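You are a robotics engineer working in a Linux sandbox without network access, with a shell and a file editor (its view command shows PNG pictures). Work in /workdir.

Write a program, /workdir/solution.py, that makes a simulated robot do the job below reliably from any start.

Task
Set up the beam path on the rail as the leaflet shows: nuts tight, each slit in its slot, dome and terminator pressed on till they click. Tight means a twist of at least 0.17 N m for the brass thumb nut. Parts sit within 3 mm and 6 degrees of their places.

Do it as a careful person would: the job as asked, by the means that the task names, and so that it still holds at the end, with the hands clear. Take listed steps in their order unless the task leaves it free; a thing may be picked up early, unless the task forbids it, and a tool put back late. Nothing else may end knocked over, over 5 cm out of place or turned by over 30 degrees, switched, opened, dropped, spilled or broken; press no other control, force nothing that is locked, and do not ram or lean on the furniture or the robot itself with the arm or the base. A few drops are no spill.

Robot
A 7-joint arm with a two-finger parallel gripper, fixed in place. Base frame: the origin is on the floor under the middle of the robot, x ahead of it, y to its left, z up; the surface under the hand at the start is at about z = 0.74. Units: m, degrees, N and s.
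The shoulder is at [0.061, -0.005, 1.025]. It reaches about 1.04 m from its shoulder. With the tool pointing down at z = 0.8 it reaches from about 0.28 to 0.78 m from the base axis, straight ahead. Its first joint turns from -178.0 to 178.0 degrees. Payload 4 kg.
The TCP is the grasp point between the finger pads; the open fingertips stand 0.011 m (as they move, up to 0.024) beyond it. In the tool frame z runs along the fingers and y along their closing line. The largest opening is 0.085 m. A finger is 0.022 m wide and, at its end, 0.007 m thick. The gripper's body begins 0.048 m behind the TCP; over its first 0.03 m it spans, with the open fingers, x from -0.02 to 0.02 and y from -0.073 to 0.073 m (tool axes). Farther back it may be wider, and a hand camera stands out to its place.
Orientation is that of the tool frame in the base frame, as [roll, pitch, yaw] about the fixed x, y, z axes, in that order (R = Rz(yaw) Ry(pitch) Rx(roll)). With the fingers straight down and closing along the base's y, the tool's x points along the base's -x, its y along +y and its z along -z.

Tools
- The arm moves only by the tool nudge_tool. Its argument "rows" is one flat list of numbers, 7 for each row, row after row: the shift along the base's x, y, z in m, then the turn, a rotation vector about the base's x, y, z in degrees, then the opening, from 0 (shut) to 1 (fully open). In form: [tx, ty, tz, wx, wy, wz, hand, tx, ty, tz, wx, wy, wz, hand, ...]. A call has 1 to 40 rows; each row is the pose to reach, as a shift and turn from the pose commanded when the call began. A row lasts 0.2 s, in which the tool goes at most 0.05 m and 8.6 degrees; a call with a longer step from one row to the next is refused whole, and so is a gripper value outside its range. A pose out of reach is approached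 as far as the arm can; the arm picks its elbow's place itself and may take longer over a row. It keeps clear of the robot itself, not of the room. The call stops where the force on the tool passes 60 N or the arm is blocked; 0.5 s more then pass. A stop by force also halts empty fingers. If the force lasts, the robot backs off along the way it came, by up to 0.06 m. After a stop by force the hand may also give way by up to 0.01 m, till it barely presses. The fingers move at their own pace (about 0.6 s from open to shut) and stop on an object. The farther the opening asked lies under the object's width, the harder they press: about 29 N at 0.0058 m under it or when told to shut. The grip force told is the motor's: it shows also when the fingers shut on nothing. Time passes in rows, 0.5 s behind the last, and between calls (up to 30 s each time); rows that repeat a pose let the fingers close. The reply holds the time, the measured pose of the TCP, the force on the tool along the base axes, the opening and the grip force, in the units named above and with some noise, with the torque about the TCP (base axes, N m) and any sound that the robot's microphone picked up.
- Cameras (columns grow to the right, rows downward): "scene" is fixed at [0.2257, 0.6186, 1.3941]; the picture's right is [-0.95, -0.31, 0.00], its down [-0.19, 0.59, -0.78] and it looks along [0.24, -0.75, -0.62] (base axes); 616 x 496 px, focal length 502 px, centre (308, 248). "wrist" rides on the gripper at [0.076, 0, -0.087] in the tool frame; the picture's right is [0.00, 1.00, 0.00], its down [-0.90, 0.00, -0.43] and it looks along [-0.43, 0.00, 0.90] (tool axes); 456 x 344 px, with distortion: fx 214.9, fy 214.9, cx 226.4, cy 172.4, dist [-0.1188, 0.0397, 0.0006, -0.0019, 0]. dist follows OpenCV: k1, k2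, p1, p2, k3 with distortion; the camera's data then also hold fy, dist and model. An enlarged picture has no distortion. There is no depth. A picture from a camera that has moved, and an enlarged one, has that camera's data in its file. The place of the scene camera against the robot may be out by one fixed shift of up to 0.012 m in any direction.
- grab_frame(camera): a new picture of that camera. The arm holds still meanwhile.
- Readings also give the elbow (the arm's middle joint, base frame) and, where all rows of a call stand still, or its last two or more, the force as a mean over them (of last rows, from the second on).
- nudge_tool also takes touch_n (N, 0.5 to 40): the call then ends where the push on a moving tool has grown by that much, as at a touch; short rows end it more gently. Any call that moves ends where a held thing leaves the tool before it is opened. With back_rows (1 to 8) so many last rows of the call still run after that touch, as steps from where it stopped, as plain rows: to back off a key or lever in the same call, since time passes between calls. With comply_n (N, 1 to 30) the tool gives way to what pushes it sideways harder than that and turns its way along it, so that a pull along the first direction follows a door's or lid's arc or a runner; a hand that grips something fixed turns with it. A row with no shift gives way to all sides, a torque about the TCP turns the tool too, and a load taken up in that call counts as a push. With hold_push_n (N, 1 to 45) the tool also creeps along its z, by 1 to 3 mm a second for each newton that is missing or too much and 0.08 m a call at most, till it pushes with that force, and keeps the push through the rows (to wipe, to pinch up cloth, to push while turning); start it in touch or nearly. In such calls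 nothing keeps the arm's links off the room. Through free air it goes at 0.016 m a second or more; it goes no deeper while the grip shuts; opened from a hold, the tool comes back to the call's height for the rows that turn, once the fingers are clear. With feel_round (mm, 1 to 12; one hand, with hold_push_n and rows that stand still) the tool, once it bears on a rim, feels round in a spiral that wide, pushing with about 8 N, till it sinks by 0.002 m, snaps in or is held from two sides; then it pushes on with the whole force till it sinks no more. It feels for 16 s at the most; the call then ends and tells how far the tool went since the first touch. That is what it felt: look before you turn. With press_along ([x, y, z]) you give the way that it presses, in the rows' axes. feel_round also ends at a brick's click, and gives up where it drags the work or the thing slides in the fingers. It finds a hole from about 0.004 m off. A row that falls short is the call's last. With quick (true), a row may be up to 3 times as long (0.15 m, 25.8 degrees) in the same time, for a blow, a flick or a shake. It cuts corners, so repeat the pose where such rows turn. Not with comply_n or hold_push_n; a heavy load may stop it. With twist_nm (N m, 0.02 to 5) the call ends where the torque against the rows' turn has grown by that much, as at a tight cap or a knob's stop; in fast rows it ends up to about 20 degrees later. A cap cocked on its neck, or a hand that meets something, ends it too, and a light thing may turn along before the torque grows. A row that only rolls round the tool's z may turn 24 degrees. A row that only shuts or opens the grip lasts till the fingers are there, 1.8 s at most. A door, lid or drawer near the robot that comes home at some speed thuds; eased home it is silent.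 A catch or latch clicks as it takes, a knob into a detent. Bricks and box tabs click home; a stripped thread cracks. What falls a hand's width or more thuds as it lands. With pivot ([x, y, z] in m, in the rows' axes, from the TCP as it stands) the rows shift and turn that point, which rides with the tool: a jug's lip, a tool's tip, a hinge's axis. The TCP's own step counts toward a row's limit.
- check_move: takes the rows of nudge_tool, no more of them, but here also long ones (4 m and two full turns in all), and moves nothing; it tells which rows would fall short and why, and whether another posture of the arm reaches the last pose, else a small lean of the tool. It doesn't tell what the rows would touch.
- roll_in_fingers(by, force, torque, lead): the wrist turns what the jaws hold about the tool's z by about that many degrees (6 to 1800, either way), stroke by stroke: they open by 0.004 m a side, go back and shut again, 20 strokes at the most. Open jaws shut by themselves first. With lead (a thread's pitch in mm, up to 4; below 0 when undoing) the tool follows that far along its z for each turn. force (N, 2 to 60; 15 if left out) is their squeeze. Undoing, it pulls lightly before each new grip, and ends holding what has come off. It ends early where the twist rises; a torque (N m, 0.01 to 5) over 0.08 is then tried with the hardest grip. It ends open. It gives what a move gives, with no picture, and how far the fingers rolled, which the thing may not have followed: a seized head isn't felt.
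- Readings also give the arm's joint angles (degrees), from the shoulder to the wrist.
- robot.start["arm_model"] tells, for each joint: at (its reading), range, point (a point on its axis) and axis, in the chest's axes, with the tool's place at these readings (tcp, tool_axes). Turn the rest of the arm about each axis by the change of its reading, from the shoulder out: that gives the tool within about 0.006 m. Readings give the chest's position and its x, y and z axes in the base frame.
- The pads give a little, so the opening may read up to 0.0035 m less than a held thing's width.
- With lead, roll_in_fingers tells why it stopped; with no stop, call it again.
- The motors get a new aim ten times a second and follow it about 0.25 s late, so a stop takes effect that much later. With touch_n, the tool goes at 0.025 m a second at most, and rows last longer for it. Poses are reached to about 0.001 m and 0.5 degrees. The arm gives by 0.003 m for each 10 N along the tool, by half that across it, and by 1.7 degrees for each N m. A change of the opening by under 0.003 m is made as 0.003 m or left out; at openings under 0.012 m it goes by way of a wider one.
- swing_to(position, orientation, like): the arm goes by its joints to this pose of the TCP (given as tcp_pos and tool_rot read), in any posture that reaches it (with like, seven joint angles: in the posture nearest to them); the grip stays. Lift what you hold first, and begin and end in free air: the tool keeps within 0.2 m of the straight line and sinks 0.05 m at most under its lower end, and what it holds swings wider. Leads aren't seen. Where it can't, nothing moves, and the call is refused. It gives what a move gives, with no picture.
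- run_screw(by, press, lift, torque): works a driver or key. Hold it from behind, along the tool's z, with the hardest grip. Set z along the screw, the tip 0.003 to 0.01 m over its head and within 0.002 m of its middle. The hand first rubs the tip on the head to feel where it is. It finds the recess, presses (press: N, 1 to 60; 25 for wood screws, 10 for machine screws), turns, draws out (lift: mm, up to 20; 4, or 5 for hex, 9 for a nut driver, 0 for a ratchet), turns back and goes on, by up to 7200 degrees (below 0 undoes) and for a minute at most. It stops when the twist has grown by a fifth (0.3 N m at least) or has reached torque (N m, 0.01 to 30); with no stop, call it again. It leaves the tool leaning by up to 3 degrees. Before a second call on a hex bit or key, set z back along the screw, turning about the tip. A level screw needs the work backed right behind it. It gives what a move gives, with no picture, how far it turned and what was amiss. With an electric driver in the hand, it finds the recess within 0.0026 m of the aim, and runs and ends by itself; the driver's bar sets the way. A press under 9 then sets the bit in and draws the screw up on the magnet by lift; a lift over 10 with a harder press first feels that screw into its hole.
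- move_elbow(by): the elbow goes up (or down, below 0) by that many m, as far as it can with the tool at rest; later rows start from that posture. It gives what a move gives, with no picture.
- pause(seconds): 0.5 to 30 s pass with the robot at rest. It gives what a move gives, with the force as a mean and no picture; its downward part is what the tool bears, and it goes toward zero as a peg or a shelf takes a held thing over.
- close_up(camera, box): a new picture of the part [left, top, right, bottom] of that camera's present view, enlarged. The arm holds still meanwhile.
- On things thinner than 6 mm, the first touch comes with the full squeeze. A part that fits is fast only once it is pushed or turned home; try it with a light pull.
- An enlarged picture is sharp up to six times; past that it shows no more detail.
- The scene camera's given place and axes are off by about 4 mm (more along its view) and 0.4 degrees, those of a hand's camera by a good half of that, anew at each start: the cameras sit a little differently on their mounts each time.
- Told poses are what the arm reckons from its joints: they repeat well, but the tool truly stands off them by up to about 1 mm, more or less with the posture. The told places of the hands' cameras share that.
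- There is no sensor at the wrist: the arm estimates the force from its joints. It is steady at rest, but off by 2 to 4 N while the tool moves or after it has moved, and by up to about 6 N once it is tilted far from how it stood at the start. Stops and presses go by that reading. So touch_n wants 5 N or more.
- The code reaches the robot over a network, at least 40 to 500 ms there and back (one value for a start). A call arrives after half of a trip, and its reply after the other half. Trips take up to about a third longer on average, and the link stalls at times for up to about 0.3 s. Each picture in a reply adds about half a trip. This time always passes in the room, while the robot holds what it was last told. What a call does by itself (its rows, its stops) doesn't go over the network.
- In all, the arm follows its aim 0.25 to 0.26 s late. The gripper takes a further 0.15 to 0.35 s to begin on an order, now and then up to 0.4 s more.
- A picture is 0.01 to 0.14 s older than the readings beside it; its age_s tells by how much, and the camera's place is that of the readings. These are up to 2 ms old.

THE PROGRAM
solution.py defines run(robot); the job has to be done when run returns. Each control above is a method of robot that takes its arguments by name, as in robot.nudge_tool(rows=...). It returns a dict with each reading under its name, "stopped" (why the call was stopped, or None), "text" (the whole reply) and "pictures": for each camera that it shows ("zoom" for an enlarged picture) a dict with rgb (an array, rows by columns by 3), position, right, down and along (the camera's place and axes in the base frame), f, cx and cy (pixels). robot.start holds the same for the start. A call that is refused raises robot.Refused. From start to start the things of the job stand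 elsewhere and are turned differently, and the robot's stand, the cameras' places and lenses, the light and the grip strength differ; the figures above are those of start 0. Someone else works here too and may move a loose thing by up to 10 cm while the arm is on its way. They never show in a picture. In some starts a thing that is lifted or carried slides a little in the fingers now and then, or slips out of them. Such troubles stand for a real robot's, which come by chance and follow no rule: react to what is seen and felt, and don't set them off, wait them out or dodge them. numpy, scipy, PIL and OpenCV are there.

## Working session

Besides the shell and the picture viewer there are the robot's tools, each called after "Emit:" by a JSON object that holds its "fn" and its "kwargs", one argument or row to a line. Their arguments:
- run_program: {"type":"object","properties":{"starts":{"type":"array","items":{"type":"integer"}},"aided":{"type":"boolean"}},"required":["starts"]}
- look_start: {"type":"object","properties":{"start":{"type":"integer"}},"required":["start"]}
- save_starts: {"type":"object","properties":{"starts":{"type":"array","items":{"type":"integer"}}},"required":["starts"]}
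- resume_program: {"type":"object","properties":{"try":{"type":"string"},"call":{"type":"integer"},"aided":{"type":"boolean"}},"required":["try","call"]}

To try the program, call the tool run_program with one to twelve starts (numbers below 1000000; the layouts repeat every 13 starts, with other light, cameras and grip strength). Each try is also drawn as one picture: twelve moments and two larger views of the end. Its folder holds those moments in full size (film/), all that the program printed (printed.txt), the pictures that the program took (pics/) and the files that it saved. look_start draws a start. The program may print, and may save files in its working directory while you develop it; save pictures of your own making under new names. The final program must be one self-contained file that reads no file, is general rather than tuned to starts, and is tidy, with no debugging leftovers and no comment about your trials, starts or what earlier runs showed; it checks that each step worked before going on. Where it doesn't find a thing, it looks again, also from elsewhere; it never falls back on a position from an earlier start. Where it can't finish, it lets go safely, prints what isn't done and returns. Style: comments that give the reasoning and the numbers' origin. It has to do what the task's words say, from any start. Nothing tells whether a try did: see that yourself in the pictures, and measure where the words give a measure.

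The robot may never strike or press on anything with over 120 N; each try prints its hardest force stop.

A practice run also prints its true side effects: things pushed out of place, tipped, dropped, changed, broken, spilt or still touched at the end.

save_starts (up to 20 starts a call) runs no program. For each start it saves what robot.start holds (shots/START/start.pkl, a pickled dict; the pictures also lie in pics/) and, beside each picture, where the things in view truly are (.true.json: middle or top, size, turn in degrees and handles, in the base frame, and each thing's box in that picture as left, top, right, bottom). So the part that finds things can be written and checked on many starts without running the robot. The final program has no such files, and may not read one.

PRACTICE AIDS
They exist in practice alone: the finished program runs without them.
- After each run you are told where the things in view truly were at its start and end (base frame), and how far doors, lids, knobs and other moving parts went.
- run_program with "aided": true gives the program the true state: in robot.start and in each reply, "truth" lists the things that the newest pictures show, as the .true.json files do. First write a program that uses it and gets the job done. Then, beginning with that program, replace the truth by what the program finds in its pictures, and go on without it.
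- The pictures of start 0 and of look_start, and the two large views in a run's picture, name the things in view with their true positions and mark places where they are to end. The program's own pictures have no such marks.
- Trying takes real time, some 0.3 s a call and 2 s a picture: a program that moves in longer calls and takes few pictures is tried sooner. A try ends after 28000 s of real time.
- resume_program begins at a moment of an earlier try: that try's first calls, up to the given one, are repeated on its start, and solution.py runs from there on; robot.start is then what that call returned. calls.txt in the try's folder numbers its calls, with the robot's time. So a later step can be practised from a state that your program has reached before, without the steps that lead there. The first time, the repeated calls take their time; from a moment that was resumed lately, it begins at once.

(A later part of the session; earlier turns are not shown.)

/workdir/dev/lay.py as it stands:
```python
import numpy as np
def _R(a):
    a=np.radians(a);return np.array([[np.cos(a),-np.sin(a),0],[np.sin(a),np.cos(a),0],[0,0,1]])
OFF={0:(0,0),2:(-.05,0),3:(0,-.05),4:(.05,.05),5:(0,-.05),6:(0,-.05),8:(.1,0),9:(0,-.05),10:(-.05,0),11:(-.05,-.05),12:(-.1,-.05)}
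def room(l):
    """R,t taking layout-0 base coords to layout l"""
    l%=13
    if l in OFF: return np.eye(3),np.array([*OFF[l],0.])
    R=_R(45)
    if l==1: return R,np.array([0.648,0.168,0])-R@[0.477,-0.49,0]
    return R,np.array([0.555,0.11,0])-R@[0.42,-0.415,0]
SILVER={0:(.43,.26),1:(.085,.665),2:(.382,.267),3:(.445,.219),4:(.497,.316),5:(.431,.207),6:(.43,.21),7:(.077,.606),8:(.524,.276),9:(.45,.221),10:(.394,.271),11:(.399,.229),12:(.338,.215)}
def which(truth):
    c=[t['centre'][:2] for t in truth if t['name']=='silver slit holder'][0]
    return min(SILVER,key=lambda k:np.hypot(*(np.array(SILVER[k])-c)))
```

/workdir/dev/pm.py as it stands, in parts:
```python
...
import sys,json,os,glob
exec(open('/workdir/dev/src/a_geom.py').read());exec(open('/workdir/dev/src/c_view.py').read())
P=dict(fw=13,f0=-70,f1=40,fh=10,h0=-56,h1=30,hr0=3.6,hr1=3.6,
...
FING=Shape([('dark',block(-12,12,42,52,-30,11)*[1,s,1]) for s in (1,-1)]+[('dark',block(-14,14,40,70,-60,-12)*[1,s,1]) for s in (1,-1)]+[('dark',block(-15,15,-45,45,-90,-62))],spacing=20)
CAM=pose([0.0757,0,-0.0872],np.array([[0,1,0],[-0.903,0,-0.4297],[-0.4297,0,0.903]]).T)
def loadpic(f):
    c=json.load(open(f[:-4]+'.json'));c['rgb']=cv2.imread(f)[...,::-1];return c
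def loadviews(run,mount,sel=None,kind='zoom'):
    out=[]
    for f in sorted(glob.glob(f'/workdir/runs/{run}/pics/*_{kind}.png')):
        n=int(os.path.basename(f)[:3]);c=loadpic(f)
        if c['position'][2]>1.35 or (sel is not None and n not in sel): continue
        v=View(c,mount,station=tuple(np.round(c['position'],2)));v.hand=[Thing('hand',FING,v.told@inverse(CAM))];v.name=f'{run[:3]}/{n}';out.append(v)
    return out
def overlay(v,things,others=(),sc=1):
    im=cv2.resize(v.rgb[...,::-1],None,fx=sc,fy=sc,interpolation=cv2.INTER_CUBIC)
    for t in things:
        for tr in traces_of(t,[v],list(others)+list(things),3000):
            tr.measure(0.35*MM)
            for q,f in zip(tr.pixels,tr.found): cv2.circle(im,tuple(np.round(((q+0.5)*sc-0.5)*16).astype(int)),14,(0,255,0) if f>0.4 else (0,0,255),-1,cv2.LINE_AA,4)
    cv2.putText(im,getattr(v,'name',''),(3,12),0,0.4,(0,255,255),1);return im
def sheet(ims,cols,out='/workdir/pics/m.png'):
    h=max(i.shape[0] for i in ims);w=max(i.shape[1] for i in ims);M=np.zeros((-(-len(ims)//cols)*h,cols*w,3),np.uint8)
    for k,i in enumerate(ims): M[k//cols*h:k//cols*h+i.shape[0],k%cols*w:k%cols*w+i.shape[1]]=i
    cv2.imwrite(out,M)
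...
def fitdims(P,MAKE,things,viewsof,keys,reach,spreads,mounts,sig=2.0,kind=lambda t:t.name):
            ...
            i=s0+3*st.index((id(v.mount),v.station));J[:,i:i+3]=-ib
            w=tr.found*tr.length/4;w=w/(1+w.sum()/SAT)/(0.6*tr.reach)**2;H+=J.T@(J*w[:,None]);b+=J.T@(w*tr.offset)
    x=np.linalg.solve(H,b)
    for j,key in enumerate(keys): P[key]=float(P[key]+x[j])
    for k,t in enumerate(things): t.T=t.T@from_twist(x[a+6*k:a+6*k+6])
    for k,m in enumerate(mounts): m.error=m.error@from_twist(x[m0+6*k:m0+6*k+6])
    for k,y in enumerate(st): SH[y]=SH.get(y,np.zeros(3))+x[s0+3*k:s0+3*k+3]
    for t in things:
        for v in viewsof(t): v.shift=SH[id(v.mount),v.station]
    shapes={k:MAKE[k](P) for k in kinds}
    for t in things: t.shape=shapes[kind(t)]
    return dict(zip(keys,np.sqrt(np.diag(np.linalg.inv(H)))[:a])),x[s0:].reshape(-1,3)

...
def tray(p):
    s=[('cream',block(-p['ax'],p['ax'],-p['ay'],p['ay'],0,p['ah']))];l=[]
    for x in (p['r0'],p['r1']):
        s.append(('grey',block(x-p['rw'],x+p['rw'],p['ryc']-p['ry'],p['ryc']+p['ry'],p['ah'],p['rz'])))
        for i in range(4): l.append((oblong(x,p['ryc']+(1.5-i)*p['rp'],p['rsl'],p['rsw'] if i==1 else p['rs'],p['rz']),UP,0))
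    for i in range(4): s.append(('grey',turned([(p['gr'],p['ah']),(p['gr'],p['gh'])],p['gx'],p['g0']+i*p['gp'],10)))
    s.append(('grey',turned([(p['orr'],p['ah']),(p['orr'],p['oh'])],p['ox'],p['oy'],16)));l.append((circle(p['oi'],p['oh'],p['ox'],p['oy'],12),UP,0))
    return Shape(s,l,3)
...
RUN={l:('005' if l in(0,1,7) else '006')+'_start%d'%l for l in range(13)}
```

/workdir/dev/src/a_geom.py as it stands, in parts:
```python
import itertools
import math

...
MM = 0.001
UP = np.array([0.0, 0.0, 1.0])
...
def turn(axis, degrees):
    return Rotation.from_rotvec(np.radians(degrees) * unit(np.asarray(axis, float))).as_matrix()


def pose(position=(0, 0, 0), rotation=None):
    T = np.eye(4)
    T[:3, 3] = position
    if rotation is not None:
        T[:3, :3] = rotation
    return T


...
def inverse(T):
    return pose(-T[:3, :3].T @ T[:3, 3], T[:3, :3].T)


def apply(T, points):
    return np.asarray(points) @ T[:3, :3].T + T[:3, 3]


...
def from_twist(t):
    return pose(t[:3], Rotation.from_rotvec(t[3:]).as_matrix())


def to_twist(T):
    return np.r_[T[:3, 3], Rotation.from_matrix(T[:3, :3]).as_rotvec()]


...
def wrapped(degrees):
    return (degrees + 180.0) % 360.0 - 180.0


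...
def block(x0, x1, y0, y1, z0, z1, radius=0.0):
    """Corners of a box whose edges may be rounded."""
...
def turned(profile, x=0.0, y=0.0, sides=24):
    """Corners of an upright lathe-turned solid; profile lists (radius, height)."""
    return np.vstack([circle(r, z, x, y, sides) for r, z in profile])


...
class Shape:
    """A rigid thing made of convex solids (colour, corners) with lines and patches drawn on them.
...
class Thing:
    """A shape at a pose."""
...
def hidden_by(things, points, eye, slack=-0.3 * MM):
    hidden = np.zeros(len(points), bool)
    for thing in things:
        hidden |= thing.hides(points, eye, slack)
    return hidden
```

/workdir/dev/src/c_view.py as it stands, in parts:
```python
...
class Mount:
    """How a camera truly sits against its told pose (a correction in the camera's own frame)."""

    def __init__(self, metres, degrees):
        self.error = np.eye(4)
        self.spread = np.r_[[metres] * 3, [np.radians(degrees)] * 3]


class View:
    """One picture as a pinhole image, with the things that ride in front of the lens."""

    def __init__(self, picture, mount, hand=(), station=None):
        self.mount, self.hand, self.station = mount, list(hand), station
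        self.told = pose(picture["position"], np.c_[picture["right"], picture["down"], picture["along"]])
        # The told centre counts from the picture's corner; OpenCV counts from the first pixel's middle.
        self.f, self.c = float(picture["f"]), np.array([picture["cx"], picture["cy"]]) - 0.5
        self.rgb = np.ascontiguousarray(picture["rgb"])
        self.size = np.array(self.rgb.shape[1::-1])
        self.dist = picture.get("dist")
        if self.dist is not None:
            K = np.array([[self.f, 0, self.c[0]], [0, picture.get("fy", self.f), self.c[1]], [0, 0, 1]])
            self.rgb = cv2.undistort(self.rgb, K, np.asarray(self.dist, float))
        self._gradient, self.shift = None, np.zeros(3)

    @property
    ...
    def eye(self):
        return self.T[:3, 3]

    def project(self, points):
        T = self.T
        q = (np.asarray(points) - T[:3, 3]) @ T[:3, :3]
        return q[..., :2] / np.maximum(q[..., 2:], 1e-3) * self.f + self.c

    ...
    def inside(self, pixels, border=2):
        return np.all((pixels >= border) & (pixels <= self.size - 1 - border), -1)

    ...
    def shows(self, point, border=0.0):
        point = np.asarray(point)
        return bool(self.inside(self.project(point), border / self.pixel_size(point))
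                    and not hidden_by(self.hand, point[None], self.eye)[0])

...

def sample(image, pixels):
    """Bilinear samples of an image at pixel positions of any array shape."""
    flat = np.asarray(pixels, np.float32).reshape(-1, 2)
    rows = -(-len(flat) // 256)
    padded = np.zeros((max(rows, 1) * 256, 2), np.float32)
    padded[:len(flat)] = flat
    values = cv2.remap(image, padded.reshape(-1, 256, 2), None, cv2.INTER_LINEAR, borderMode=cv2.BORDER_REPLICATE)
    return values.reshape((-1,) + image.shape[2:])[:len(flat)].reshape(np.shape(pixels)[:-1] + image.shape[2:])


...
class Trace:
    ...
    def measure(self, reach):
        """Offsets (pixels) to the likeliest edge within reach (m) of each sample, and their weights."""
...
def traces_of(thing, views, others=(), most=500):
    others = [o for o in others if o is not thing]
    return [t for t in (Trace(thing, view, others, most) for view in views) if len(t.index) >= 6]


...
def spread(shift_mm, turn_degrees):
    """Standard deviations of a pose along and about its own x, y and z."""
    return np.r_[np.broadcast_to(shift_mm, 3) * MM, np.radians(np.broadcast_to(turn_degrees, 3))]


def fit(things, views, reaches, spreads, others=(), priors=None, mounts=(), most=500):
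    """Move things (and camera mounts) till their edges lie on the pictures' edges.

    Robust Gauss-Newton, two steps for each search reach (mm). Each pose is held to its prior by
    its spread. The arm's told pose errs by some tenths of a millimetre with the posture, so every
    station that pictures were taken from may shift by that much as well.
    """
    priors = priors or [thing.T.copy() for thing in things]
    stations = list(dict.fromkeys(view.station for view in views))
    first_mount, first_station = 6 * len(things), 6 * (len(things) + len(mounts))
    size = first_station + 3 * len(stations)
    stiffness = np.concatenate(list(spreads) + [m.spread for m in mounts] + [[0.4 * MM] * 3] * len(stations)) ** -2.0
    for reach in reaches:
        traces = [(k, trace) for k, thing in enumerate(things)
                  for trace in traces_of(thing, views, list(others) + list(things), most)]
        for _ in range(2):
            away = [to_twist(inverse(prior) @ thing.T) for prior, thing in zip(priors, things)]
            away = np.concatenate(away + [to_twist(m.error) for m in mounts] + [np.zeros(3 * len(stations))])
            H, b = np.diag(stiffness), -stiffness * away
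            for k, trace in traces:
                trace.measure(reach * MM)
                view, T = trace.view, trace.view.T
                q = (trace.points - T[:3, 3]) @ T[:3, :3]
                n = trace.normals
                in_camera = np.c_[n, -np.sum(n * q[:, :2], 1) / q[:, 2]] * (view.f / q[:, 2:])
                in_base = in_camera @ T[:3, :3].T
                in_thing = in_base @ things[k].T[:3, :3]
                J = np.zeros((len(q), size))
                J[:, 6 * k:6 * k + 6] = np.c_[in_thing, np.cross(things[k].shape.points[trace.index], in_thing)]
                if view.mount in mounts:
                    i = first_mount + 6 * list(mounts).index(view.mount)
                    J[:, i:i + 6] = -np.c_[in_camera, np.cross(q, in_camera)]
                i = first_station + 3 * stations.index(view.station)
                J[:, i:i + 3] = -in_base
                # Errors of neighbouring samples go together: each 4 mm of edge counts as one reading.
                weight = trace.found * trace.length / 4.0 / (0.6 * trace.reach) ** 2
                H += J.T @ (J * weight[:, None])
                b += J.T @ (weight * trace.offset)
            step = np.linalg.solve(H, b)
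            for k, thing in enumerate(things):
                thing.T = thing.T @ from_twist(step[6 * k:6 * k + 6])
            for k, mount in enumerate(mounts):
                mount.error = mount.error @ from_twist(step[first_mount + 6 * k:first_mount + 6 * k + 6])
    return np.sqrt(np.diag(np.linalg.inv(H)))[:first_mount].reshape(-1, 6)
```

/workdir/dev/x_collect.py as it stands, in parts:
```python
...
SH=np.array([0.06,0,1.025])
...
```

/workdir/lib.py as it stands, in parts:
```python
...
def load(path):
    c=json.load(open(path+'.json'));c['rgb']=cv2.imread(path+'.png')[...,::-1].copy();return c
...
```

```bash
cd /workdir/dev; export OMP_NUM_THREADS=1 OPENBLAS_NUM_THREADS=1; cat > t6.py <<'E'
from pm import *
import pickle
def fingertip(opening):
    return 11+math.sqrt(57.5**2-(opening/2-5.5)**2)-44
def prism(half_x,outline,side): return [(x,side*y,z) for x in (-half_x,half_x) for y,z in outline]
def hand(opening):
    h,tip=opening/2,fingertip(opening);s=[]
    for side in (1,-1):
        s+=[prism(11,[(h,tip),(h+7,tip),(h+7.5,tip-37.5),(h,tip-37.5)],side),
            prism(13.5,[(h+1,tip-37),(h+7.5,tip-19),(h+13,tip-24),(h+31,tip-48),(h+29,tip-56),(h+2,tip-49)],side),
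            prism(19.5,[(h+2,tip-42),(h+9,tip-38.5),(h+13.5,tip-46),(19,-80),(8,-76)],side),
            prism(13.5,[(h+20,tip-50),(h+31,tip-50),(68-0*h,-88),(56,-95),(28,-88)],side)]
    s+=[turned([(36,-64),(43,-80),(43,-140)],sides=12)*[0.88,1,1],block(62,92,-15,15,-122,-90),block(-62,-36,-22,22,-135,-85),block(30,75,-47,47,-195,-148),turned([(46,-140),(46,-310)],sides=12)]
    return Shape([('dark',c) for c in s],spacing=3)
if __name__=='__main__':
    ims=[];m=Mount(2.3*MM,.25);m.error=pickle.load(open('t2.pkl','rb'))[2];ms=Mount(5*MM,.4)
    DOWN=np.diag([-1.,1,-1])
    for az,ns in ((90,(24,27,30)),(0,(35,40,45))):
        T=pose([0.4,0,0.95],turn(UP,az+197)@DOWN)
        for n,g in zip(ns,(85,29.75,0)):
            v=View(loadpic('../runs/007_start0/pics/%03d_zoom.png'%n),ms);v.rgb=(255*(v.rgb/255.)**0.6).astype(np.uint8)
            t=Thing('h',hand(g),T.copy())
            if n==24: fit([t],[v],(4,3,2,1.5,1,1),[spread(.001,.001)],mounts=[ms])
            ims.append(overlay(v,[t]))
    sheet(ims,3);print(to_twist(ms.error))
    ims=[]
    for n,g in zip((36,41,46,37,42,47),(85,29.75,0)*2):
        v=View(loadpic('../runs/007_start0/pics/%03d_zoom.png'%n),m);v.rgb=(255*(v.rgb/255.)**0.6).astype(np.uint8);ims.append(overlay(v,[Thing('h',hand(g),T)]))
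    sheet(ims,3,'../pics/m2.png')
E
python t6.py
```

```text
[-0.00806247  0.00247525  0.00268606  0.00425076  0.01660601 -0.02213972]
```

View /workdir/pics/m.png

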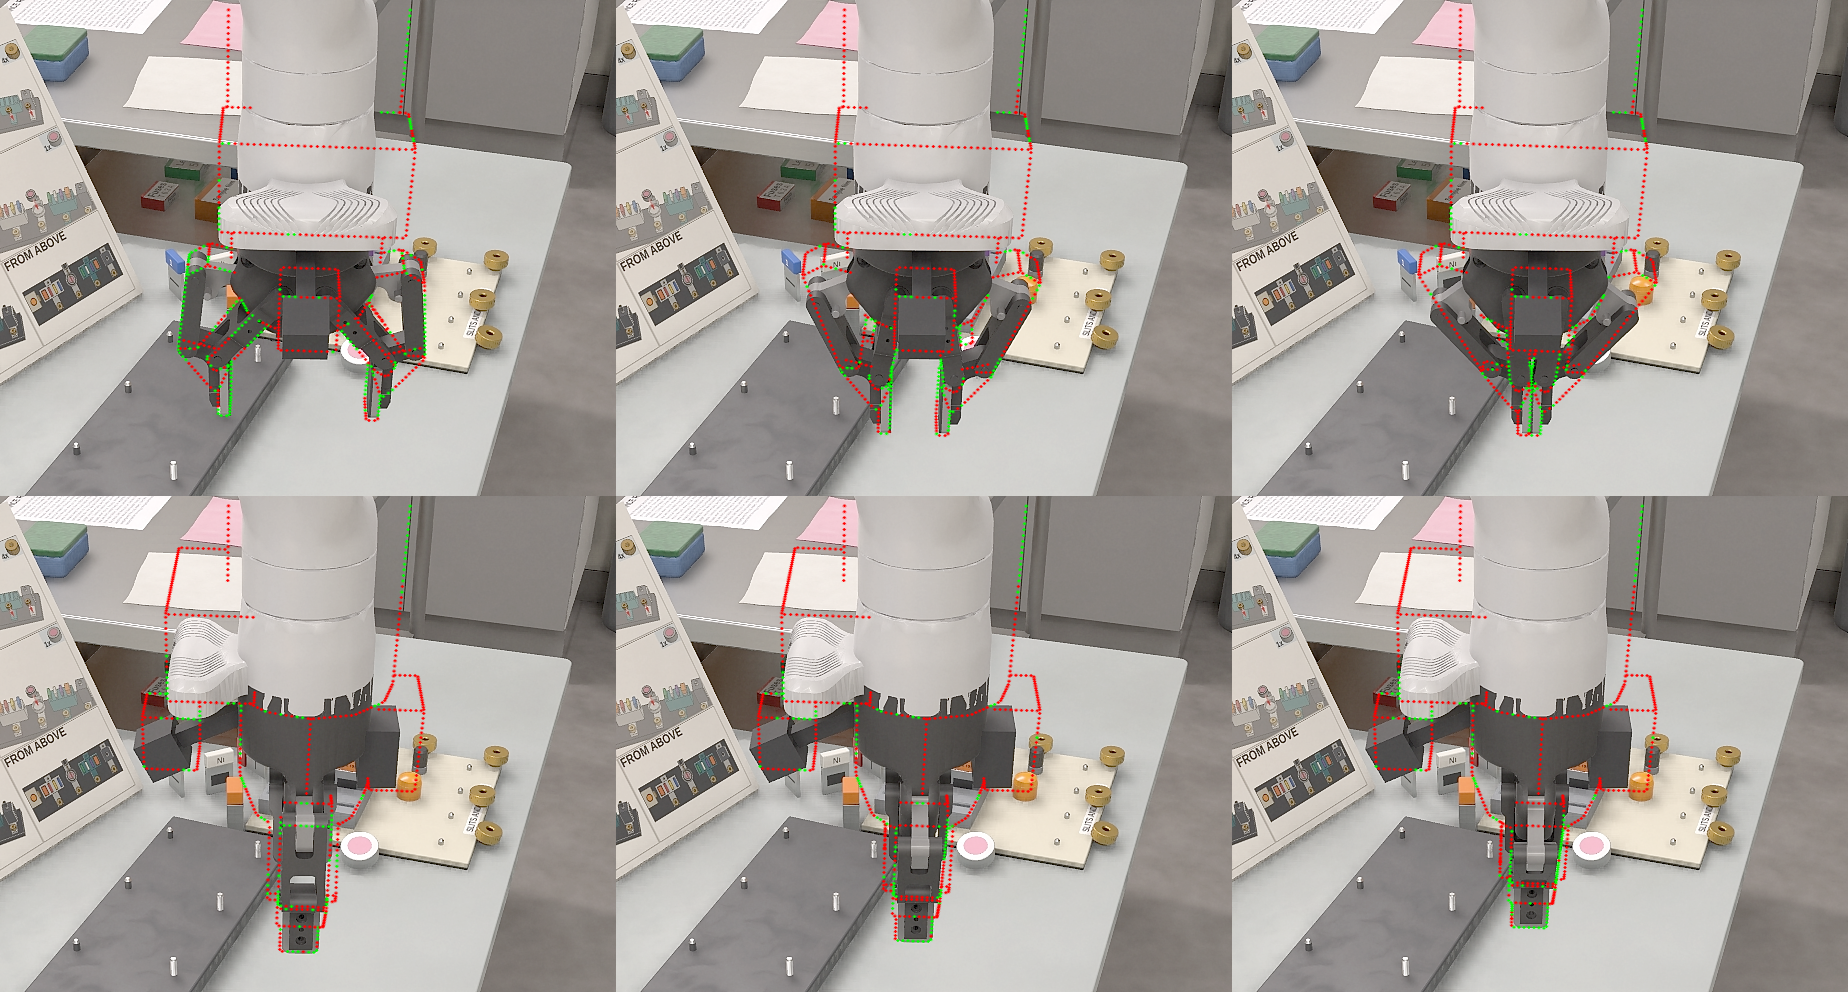

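View /workdir/pics/m2.png

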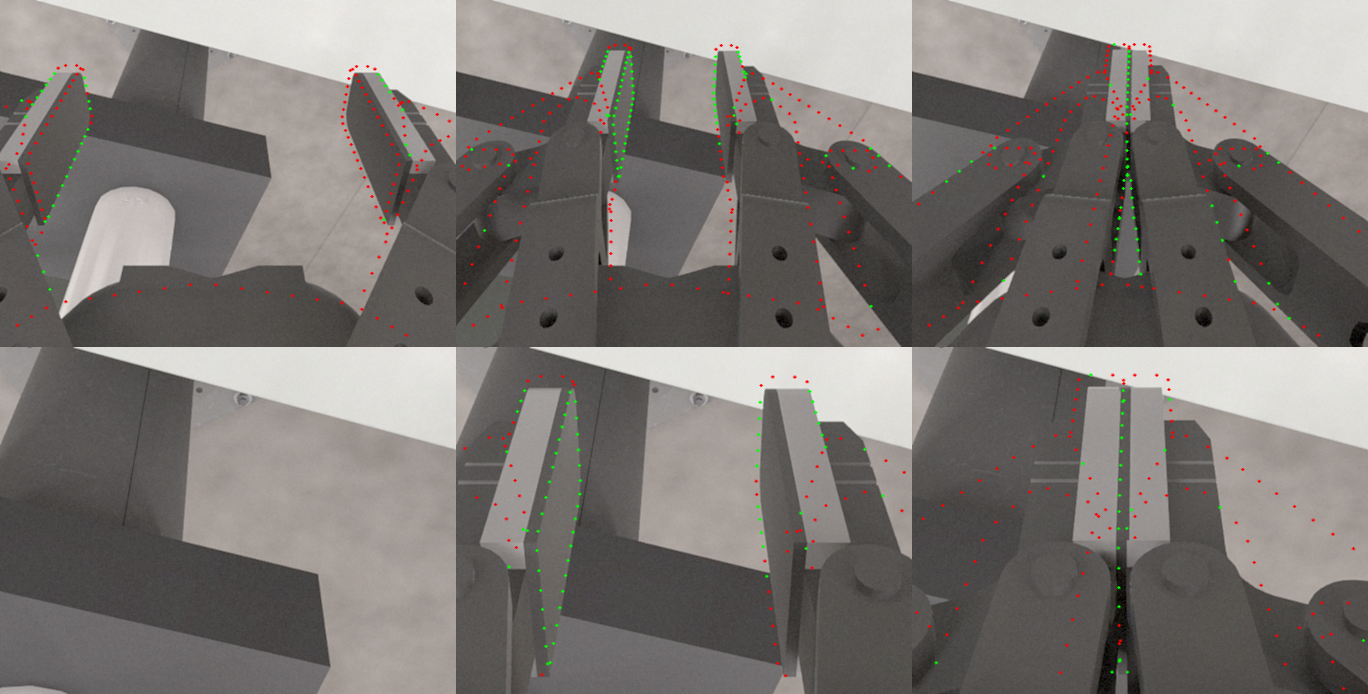

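```bash
cd /workdir/dev; cat > src/b_models.py <<'E'

# ------------------------------------------------------------------ the hand

def fingertip(opening):
    """How far (mm) the tips stand beyond the TCP: they swing on 57.5 mm links, 11 mm when open."""
    return 11.0 + math.sqrt(57.5 ** 2 - (opening / 2 - 5.5) ** 2) - 44.0


@functools.cache
def hand_shape(opening):
    """The gripper, its camera and the wrist in the tool frame, at an opening in whole mm."""
    h, tip = opening / 2, fingertip(opening)
    links = [  # half width, outline (y, z): pad, its backing, knuckle, inner link, outer link
        (11.0, [(h, tip), (h + 7, tip), (h + 7, tip - 38), (h, tip - 38)]),
        (9.0, [(h + 7, tip - 9), (h + 14, tip - 12), (h + 14, tip - 40), (h + 7, tip - 40)]),
        (13.5, [(h + 1, tip - 37), (h + 14, tip - 34), (h + 31, tip - 45), (h + 30, tip - 56), (h + 2, tip - 49)]),
        (19.5, [(h + 2, tip - 42), (h + 9, tip - 38), (h + 14, tip - 46), (19, -80), (8, -76)]),
        (19.5, [(h + 19, tip - 50), (h + 27, tip - 45), (h + 32, tip - 51), (60 + h / 4, -86), (56, -96), (28, -88)])]
    solids = [[(x, side * y, z) for x in (-half, half) for y, z in outline]
              for side in (1, -1) for half, outline in links]
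    solids += [turned([(36, -62), (44, -80), (44, -140)], sides=12) * [0.88, 1, 1],     # body
               block(62, 96, -15, 15, -125, -91), block(-58, -36, -22, 22, -135, -83),  # camera, plug
               block(30, 75, -47, 47, -185, -146), turned([(41, -140), (48, -350)], sides=12)]
    return Shape([("dark", corners) for corners in solids], spacing=12)


def hand_at(tool, opening):
    return Thing("hand", hand_shape(int(round(opening))), tool)
E
python - <<'E'
s=open('src/a_geom.py').read()
s=s.replace("import itertools\n","import functools\nimport itertools\n")
open('src/a_geom.py','w').write(s)
s=open('src/c_view.py').read()
a=s.index('def fit(')
s=s[:a]+'''def fit(things, views, reaches, spreads, others=(), priors=None, mounts=(), most=500):
    """Move things (and camera mounts) till their edges lie on the pictures' edges.

    Robust Gauss-Newton, two steps for each search reach (mm). Each pose is held to its prior by
    its spread. The arm's told pose errs by some tenths of a millimetre with the posture, so while
    a mount is fitted, every station that pictures were taken from may shift by that much as well.
    """
    priors = priors or [thing.T.copy() for thing in things]
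    stations = list({id(view.shift): view.shift for view in views}.values()) if mounts else []
    first_mount, first_station = 6 * len(things), 6 * (len(things) + len(mounts))
    size = first_station + 3 * len(stations)
    stiffness = np.concatenate(list(spreads) + [m.spread for m in mounts] + [[0.4 * MM] * 3] * len(stations)) ** -2.0
    for reach in reaches:
        traces = [(k, trace) for k, thing in enumerate(things)
                  for trace in traces_of(thing, views, list(others) + list(things), most)]
        for _ in range(2):
            away = [to_twist(inverse(prior) @ thing.T) for prior, thing in zip(priors, things)]
            away = np.concatenate(away + [to_twist(m.error) for m in mounts] + stations)
            H, b = np.diag(stiffness), -stiffness * away
            for k, trace in traces:
                trace.measure(reach * MM)
                view, T = trace.view, trace.view.T
                q = (trace.points - T[:3, 3]) @ T[:3, :3]
                n = trace.normals
                in_camera = np.c_[n, -np.sum(n * q[:, :2], 1) / q[:, 2]] * (view.f / q[:, 2:])
                in_base = in_camera @ T[:3, :3].T
                in_thing = in_base @ things[k].T[:3, :3]
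                J = np.zeros((len(q), size))
                J[:, 6 * k:6 * k + 6] = np.c_[in_thing, np.cross(things[k].shape.points[trace.index], in_thing)]
                if view.mount in mounts:
                    i = first_mount + 6 * list(mounts).index(view.mount)
                    J[:, i:i + 6] = -np.c_[in_camera, np.cross(q, in_camera)]
                    i = first_station + 3 * [id(s) for s in stations].index(id(view.shift))
                    J[:, i:i + 3] = -in_base
                # Errors along an edge go together: 4 mm count as one reading, a picture as 15 at most.
                weight = trace.found * trace.length / 4.0
                weight = weight / (1 + weight.sum() / 15.0) / (0.6 * trace.reach) ** 2
                H += J.T @ (J * weight[:, None])
                b += J.T @ (weight * trace.offset)
            step = np.linalg.solve(H, b)
            for k, thing in enumerate(things):
                thing.T = thing.T @ from_twist(step[6 * k:6 * k + 6])
            for k, mount in enumerate(mounts):
                mount.error = mount.error @ from_twist(step[first_mount + 6 * k:first_mount + 6 * k + 6])
            for k, shift in enumerate(stations):
                shift += step[first_station + 3 * k:first_station + 3 * k + 3]
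'''
s=s.replace('''    """How a camera truly sits against its told pose (a correction in the camera's own frame)."""
''','''    """How a camera truly sits against its told pose (in its own frame), and how it sees the table."""
''').replace("        self.error = np.eye(4)\n","        self.error, self.table_colour = np.eye(4), np.full(3, 165.0)\n")
s=s.replace('''    """One picture as a pinhole image, with the things that ride in front of the lens."""

    def __init__(self, picture, mount, hand=(), station=None):
        self.mount, self.hand, self.station = mount, list(hand), station
''','''    """One picture as a pinhole image, with the things that ride in front of the lens.

    Pictures from one station share one shift: the error of the arm's told pose there.
    """

    def __init__(self, picture, mount, hand=(), shift=None):
        self.mount, self.hand, self.shift = mount, list(hand), np.zeros(3) if shift is None else shift
''').replace("self._gradient, self.shift = None, np.zeros(3)","self._gradient, self._colours = None, {}")
s=s.replace('''

def sample(image''','''
    def covered_by(self, things, margin=0):
        """Mask of the pixels that these things cover, widened by a margin in pixels."""
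        mask = np.zeros(self.rgb.shape[:2], np.uint8)
        for thing in things:
            for _, corners in thing.shape.solids:
                corners = apply(thing.T, corners)
                if ((corners - self.eye) @ self.T[:3, 2]).min() > 0.005:
                    cv2.fillConvexPoly(mask, cv2.convexHull(np.round(self.project(corners)).astype(np.int32)), 1)
        return cv2.dilate(mask, np.ones((2 * margin + 1,) * 2, np.uint8)) > 0

    def colour(self, name):
        """How well each pixel fits a named colour, 0 to 1; "clear" marks what the hand doesn't cover."""
        if not self._colours:
            # Balancing on the table (a faintly green grey) takes out the light's and camera's cast.
            gain = np.float32([0.60, 0.62, 0.61] / self.mount.table_colour)
            self._colours["rgb"] = cv2.GaussianBlur(self.rgb.astype(np.float32), (0, 0), 0.9) * gain
            self._colours["hsv"] = cv2.cvtColor(self._colours["rgb"], cv2.COLOR_RGB2HSV)
            self._colours["clear"] = np.float32(~self.covered_by(self.hand, 2))
        if name not in self._colours:
            fits = colour_fit(name, self._colours["rgb"], self._colours["hsv"])
            self._colours[name] = np.float32(fits * self._colours["clear"])
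        return self._colours[name]


# Hue (degrees) and saturation ranges, read off balanced pictures of the parts. The dome is "amber".
HUES = {"pink": (331, 351, 0.19, 0.48), "red": (354, 371, 0.42, 1.1), "orange": (13, 25, 0.45, 1.1),
        "amber": (25, 35, 0.48, 1.1), "brass": (35, 44.5, 0.34, 0.84), "yellow": (42.5, 50, 0.64, 1.1),
        "green": (108, 148, 0.3, 1.1), "teal": (165, 200, 0.3, 1.1), "blue": (212, 234, 0.42, 1.1),
        "purple": (252, 282, 0.25, 1.1), "cream": (36, 62, 0.085, 0.26)}


def within(values, low, high, soft):
    return np.clip(np.minimum(values - low, high - values) / soft + 0.5, 0, 1)


def colour_fit(name, rgb, hsv):
    hue, saturation, value = np.moveaxis(hsv, -1, 0)
    if name == "dark":                      # the table's value is 0.62
        return within(value, -1, 0.33, 0.12) * within(saturation * value, -1, 0.07, 0.04)
    if name == "grey":
        return within(saturation * value, -1, 0.15, 0.06)
    if name == "white":                     # ivory: warmer than the table, paler than the tray
        red, blue = (rgb[..., i] / (rgb[..., 1] + 1e-3) for i in (0, 2))
        return within(red, 1.0, 1.1, 0.02) * within(blue, 0.895, 1.0, 0.03) * within(value, 0.42, 9, 0.15)
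    if name == "bore":
        return within(value, -1, 0.36, 0.2)
    low, high, pale, strong = HUES[name]
    fits = within(wrapped(hue - (low + high) / 2), (low - high) / 2, (high - low) / 2, 2.5)
    fits = fits * within(saturation, pale, strong, min(pale / 2, 0.1)) * within(value, 0.1, 9, 0.08)
    if name == "brass":                     # where it glares, red clips and the hue turns to lemon
        fits = np.maximum(fits, within(hue, 42, 72, 3) * within(saturation, 0.25, 0.64, 0.08) * within(value, 0.72, 9, 0.1))
    return fits


def sample(image''',1)
open('src/c_view.py','w').write(s)
s=open('pm.py').read()
s=s.replace("exec(open('/workdir/dev/src/c_view.py').read())","exec(open('/workdir/dev/src/b_models.py').read());exec(open('/workdir/dev/src/c_view.py').read())")
s=s.replace("v=View(c,mount,station=tuple(np.round(c['position'],2)));v.hand=[Thing('hand',FING,v.told@inverse(CAM))];","st=tuple(np.round(c['position'],2));v=View(c,mount,shift=sh.setdefault(st,np.zeros(3)));v.station=st;v.hand=[hand_at(v.told@inverse(CAM),85)];").replace("    out=[]\n    for f in sorted","    out=[];sh={}\n    for f in sorted")
s=s.replace("v.shift=SH[id(v.mount),v.station]","v.shift[:]=SH[id(v.mount),v.station]")
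s+='''
def balance(l,m):
    W=loadviews(RUN[l],m,kind='wrist');R,t=room(l);g=np.array([[x,y,.74] for x in np.arange(.33,.5,.01) for y in np.arange(-.33,0.05,.01)])@R.T+t;cs=[]
    for v in W[1:]:
        p=v.project(g);ok=v.inside(p,20)&~hidden_by(v.hand,g,v.eye)
        if ok.sum()>30: cs.append(np.median(sample(v.rgb,p[ok]),0))
    m.table_colour=np.median(cs,0)
'''
open('pm.py','w').write(s)
E
cat > t7.py <<'E'
from pm import *
ims=[]
PAL=dict(white=(255,255,255),dark=(90,60,0),brass=(0,110,150),yellow=(0,255,255),orange=(0,90,255),amber=(0,170,255),red=(0,0,255),green=(0,255,0),blue=(255,80,0),purple=(255,0,160),pink=(200,150,255),cream=(60,80,80))
for l,idx in ((8,(3,4)),(11,(3,4)),(12,(4,7)),(9,(1,4)),(1,(4,1)),(4,(4,1))):
    m=Mount(2.3*MM,.25);balance(l,m);V=loadviews(RUN[l],m)
    for i in idx:
        v=V[i];o=sum(v.colour(k)[...,None]*np.array(c) for k,c in PAL.items())
        ims+=[v.rgb[...,::-1],np.clip(o,0,255).astype(np.uint8)]
sheet([cv2.resize(i,None,fx=.7,fy=.7,interpolation=cv2.INTER_AREA) for i in ims],6)
E
python t7.py
```

```text
(no output)
```

View /workdir/pics/m.png

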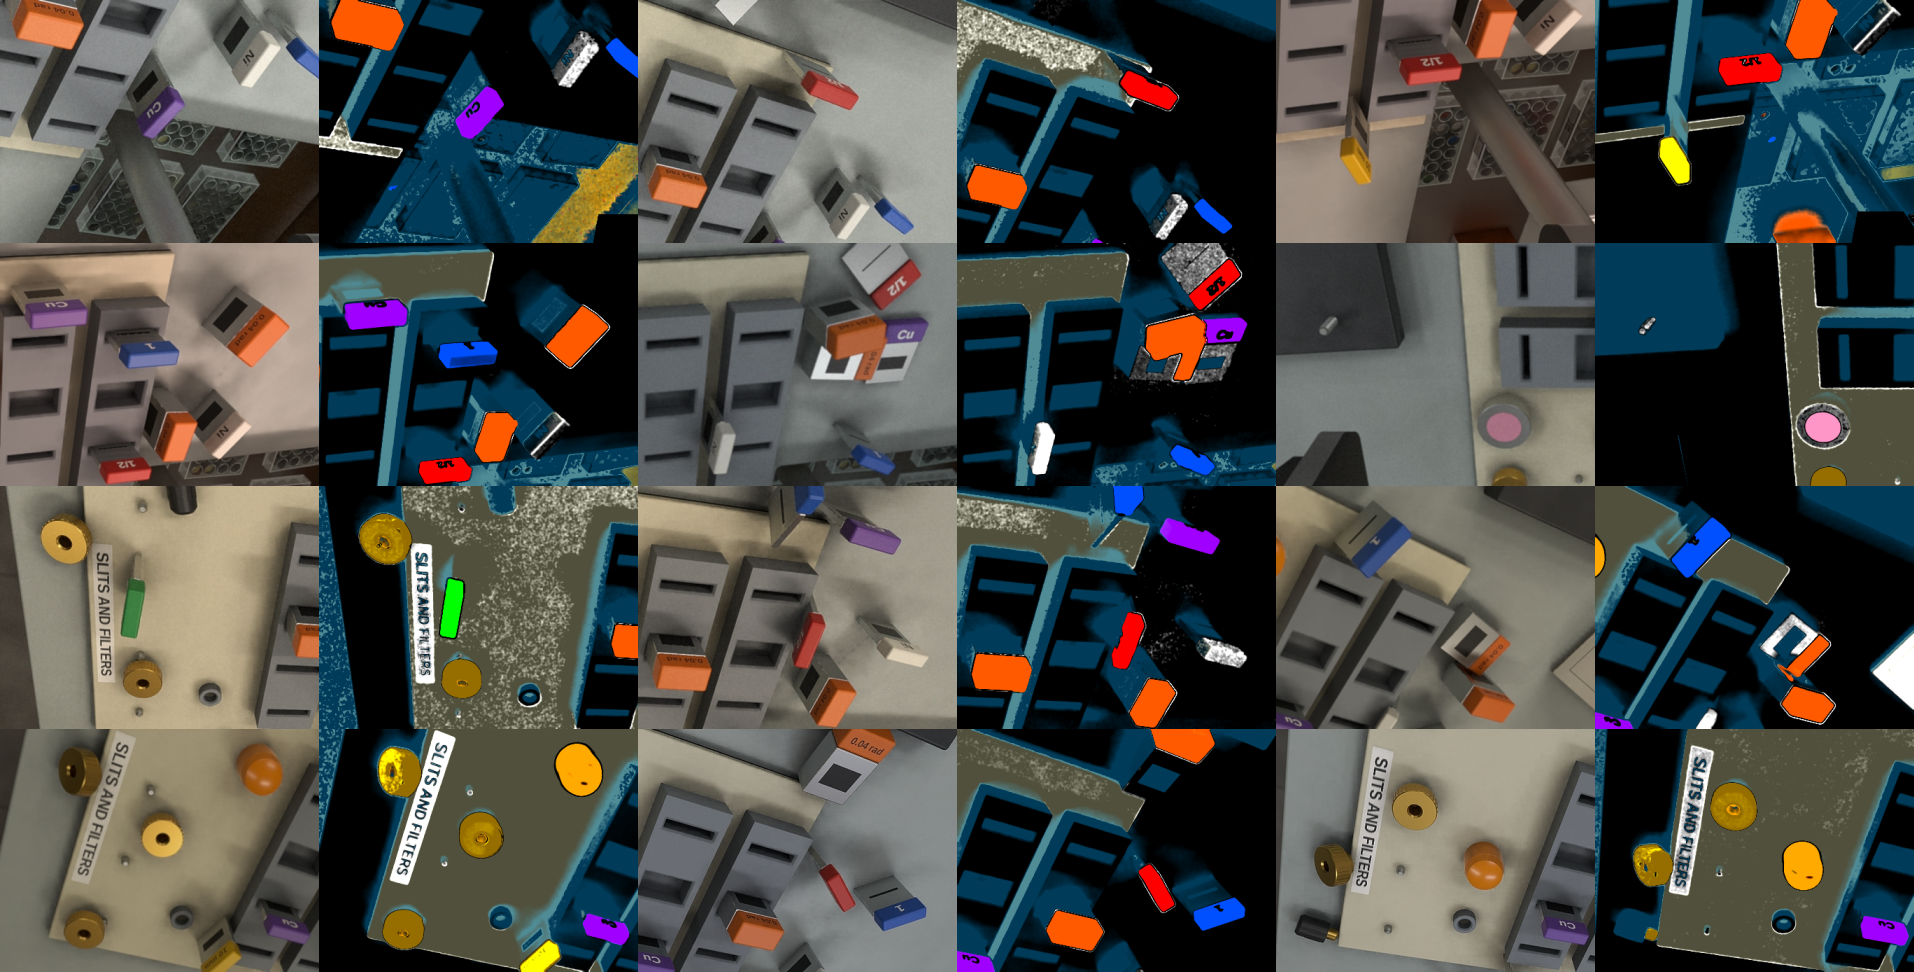

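```bash
cd /workdir/dev; export OMP_NUM_THREADS=1 OPENBLAS_NUM_THREADS=1; cat >> pm.py <<'E'
def truth(l):
    out=[]
    for f in sorted(glob.glob(f'/workdir/runs/{RUN[l]}/pics/*.true.json'))+sorted(glob.glob(f'/workdir/shots/{l}/pics/*.true.json')):
        for t in json.load(open(f))['things']:
            if not any(t['name']==o['name'] and np.linalg.norm(np.subtract(t['centre'],o['centre']))<0.008 for o in out): out.append(t)
    return out
def survey(l):
    import pickle
    P0,Ts,Es=pickle.load(open('/workdir/dev/t4b.pkl','rb'));m=Mount(2.3*MM,.25);m.error=Es[l];balance(l,m);V=loadviews(RUN[l],m)
    T=Thing('tray',tray(P0),Ts[l]);fit([T],V,(1,.6,.5),[spread((3,3,.001),(.001,.001,2))],mounts=[m]);return m,V,T
E
cat > t8.py <<'E'
from pm import *
np.set_printoptions(precision=3,suppress=True,linewidth=200)
for l in range(13):
    m,V,T=survey(l);tr=truth(l);w=[t for t in tr if 'white' in t['name']]
    print(l,len(tr),[(t['centre'],t['tilt']) for t in w])
    def stat(p):
        o=[]
        for v in V:
            if v.shows(p,0.004):
                v.colour('dark');c=sample(cv2.blur(v._colours['rgb'],(5,5)),v.project(p));o.append([c[0]/c[1],c[2]/c[1],c.max()])
        return np.array(o)[::max(1,len(o)//3)][:3].ravel()
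    if w and w[0]['tilt']==0: print('   cap ',stat(np.array(w[0]['centre'])+[0,0,.023]))
    print('   tray',stat(apply(T.T,[-0.05,0.03,0.008])),' table',stat(apply(T.T,[0.13,0.09,0.0])))
E
python t8.py
```

```text
0 16 [([0.609, -0.435, 0.763], 0)]
   cap  [1.01  0.963 0.735 1.014 0.963 0.736 1.013 0.96  0.687]
   tray [1.036 0.878 0.611 1.044 0.874 0.589 1.039 0.871 0.624]  table [1.034 0.882 0.347 0.969 0.98  0.272 1.018 0.877 0.287]
1 16 [([0.702, 0.231, 0.76], 33)]
   tray [1.042 0.857 0.57  1.041 0.856 0.606 1.04  0.858 0.636]  table [0.974 0.97  0.497 0.972 0.97  0.518 0.98  0.979 0.466]
2 16 [([0.549, -0.496, 0.763], 0)]
   cap  [1.02  0.961 0.682 1.017 0.959 0.728 1.019 0.958 0.689]
   tray [1.068 0.854 0.546 1.066 0.851 0.477 1.069 0.857 0.486]  table [0.682 1.817 0.554 0.969 0.981 0.525 0.976 0.985 0.471]
3 16 [([0.526, -0.401, 0.758], 69)]
   tray [1.042 0.87  0.645 1.044 0.867 0.606 1.045 0.867 0.588]  table [0.975 0.978 0.525 0.971 0.973 0.491 0.982 0.974 0.481]
4 16 [([0.658, -0.443, 0.763], 0)]
   cap  [1.005 0.964 0.781 1.005 0.961 0.67  1.01  0.964 0.782]
   tray [1.032 0.877 0.625 1.031 0.878 0.614 1.03  0.88  0.639]  table [0.957 0.985 0.482 0.962 0.985 0.511 0.959 0.993 0.443]
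5 16 [([0.622, -0.528, 0.763], 0)]
   cap  [1.013 0.964 0.778 1.013 0.963 0.807 1.009 0.963 0.752]
   tray [1.038 0.885 0.676 1.038 0.881 0.634 1.041 0.882 0.614]  table [0.969 0.987 0.553 0.968 0.987 0.523 0.967 0.988 0.469]
6 16 [([0.619, -0.524, 0.763], 0)]
   cap  [1.013 0.958 0.734 1.014 0.96  0.846 1.02  0.957 0.711]
   tray [1.04  0.879 0.598 1.04  0.877 0.59  1.042 0.878 0.606]  table [0.979 0.985 0.62  0.977 0.985 0.531 0.94  1.105 0.485]
7 16 [([0.685, 0.228, 0.763], 0)]
   cap  [1.016 0.959 0.7   1.016 0.959 0.692 1.016 0.96  0.688]
   tray [1.035 0.877 0.509 1.033 0.875 0.572 1.034 0.874 0.535]  table [0.97  0.991 0.519 0.969 0.988 0.488 0.969 0.992 0.506]
8 16 [([0.709, -0.45, 0.763], 0)]
   cap  [1.009 0.97  0.784 1.008 0.97  0.741 1.013 0.96  0.662]
   tray [1.04  0.881 0.537 1.04  0.881 0.546 1.037 0.878 0.522]  table [1.178 0.982 0.516 0.963 0.986 0.535]
9 16 [([0.623, -0.482, 0.763], 0)]
   cap  [1.005 0.967 0.748 1.014 0.964 0.715 1.02  0.968 0.696]
   tray [1.04  0.882 0.636 1.043 0.88  0.641 1.041 0.884 0.621]  table [1.438 1.971 0.345 0.974 0.968 0.484 2.454 0.931 0.53 ]
10 16 [([0.525, -0.488, 0.763], 0)]
   cap  [1.016 0.961 0.767 1.015 0.961 0.832 1.017 0.957 0.814]
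   tray [1.047 0.86  0.594 1.05  0.859 0.553 1.048 0.858 0.591]  table [0.974 0.98  0.427 0.969 0.982 0.439 0.972 0.986 0.345]
11 16 [([0.558, -0.529, 0.763], 0)]
   cap  [0.999 0.966 0.724 0.999 0.967 0.758 1.005 0.96  0.646]
   tray [1.034 0.877 0.653 1.035 0.878 0.658 1.035 0.876 0.652]  table [0.977 0.975 0.456 0.979 0.977 0.441 0.976 0.977 0.465]
12 16 [([0.405, -0.521, 0.771], 0)]
   cap  [1.015 0.959 0.712 1.013 0.957 0.723 1.013 0.959 0.689]
   tray [1.046 0.867 0.614 1.04  0.873 0.649 1.039 0.859 0.618]  table [0.972 0.98  0.431 0.978 0.982 0.449 0.965 0.987 0.41 ]
```

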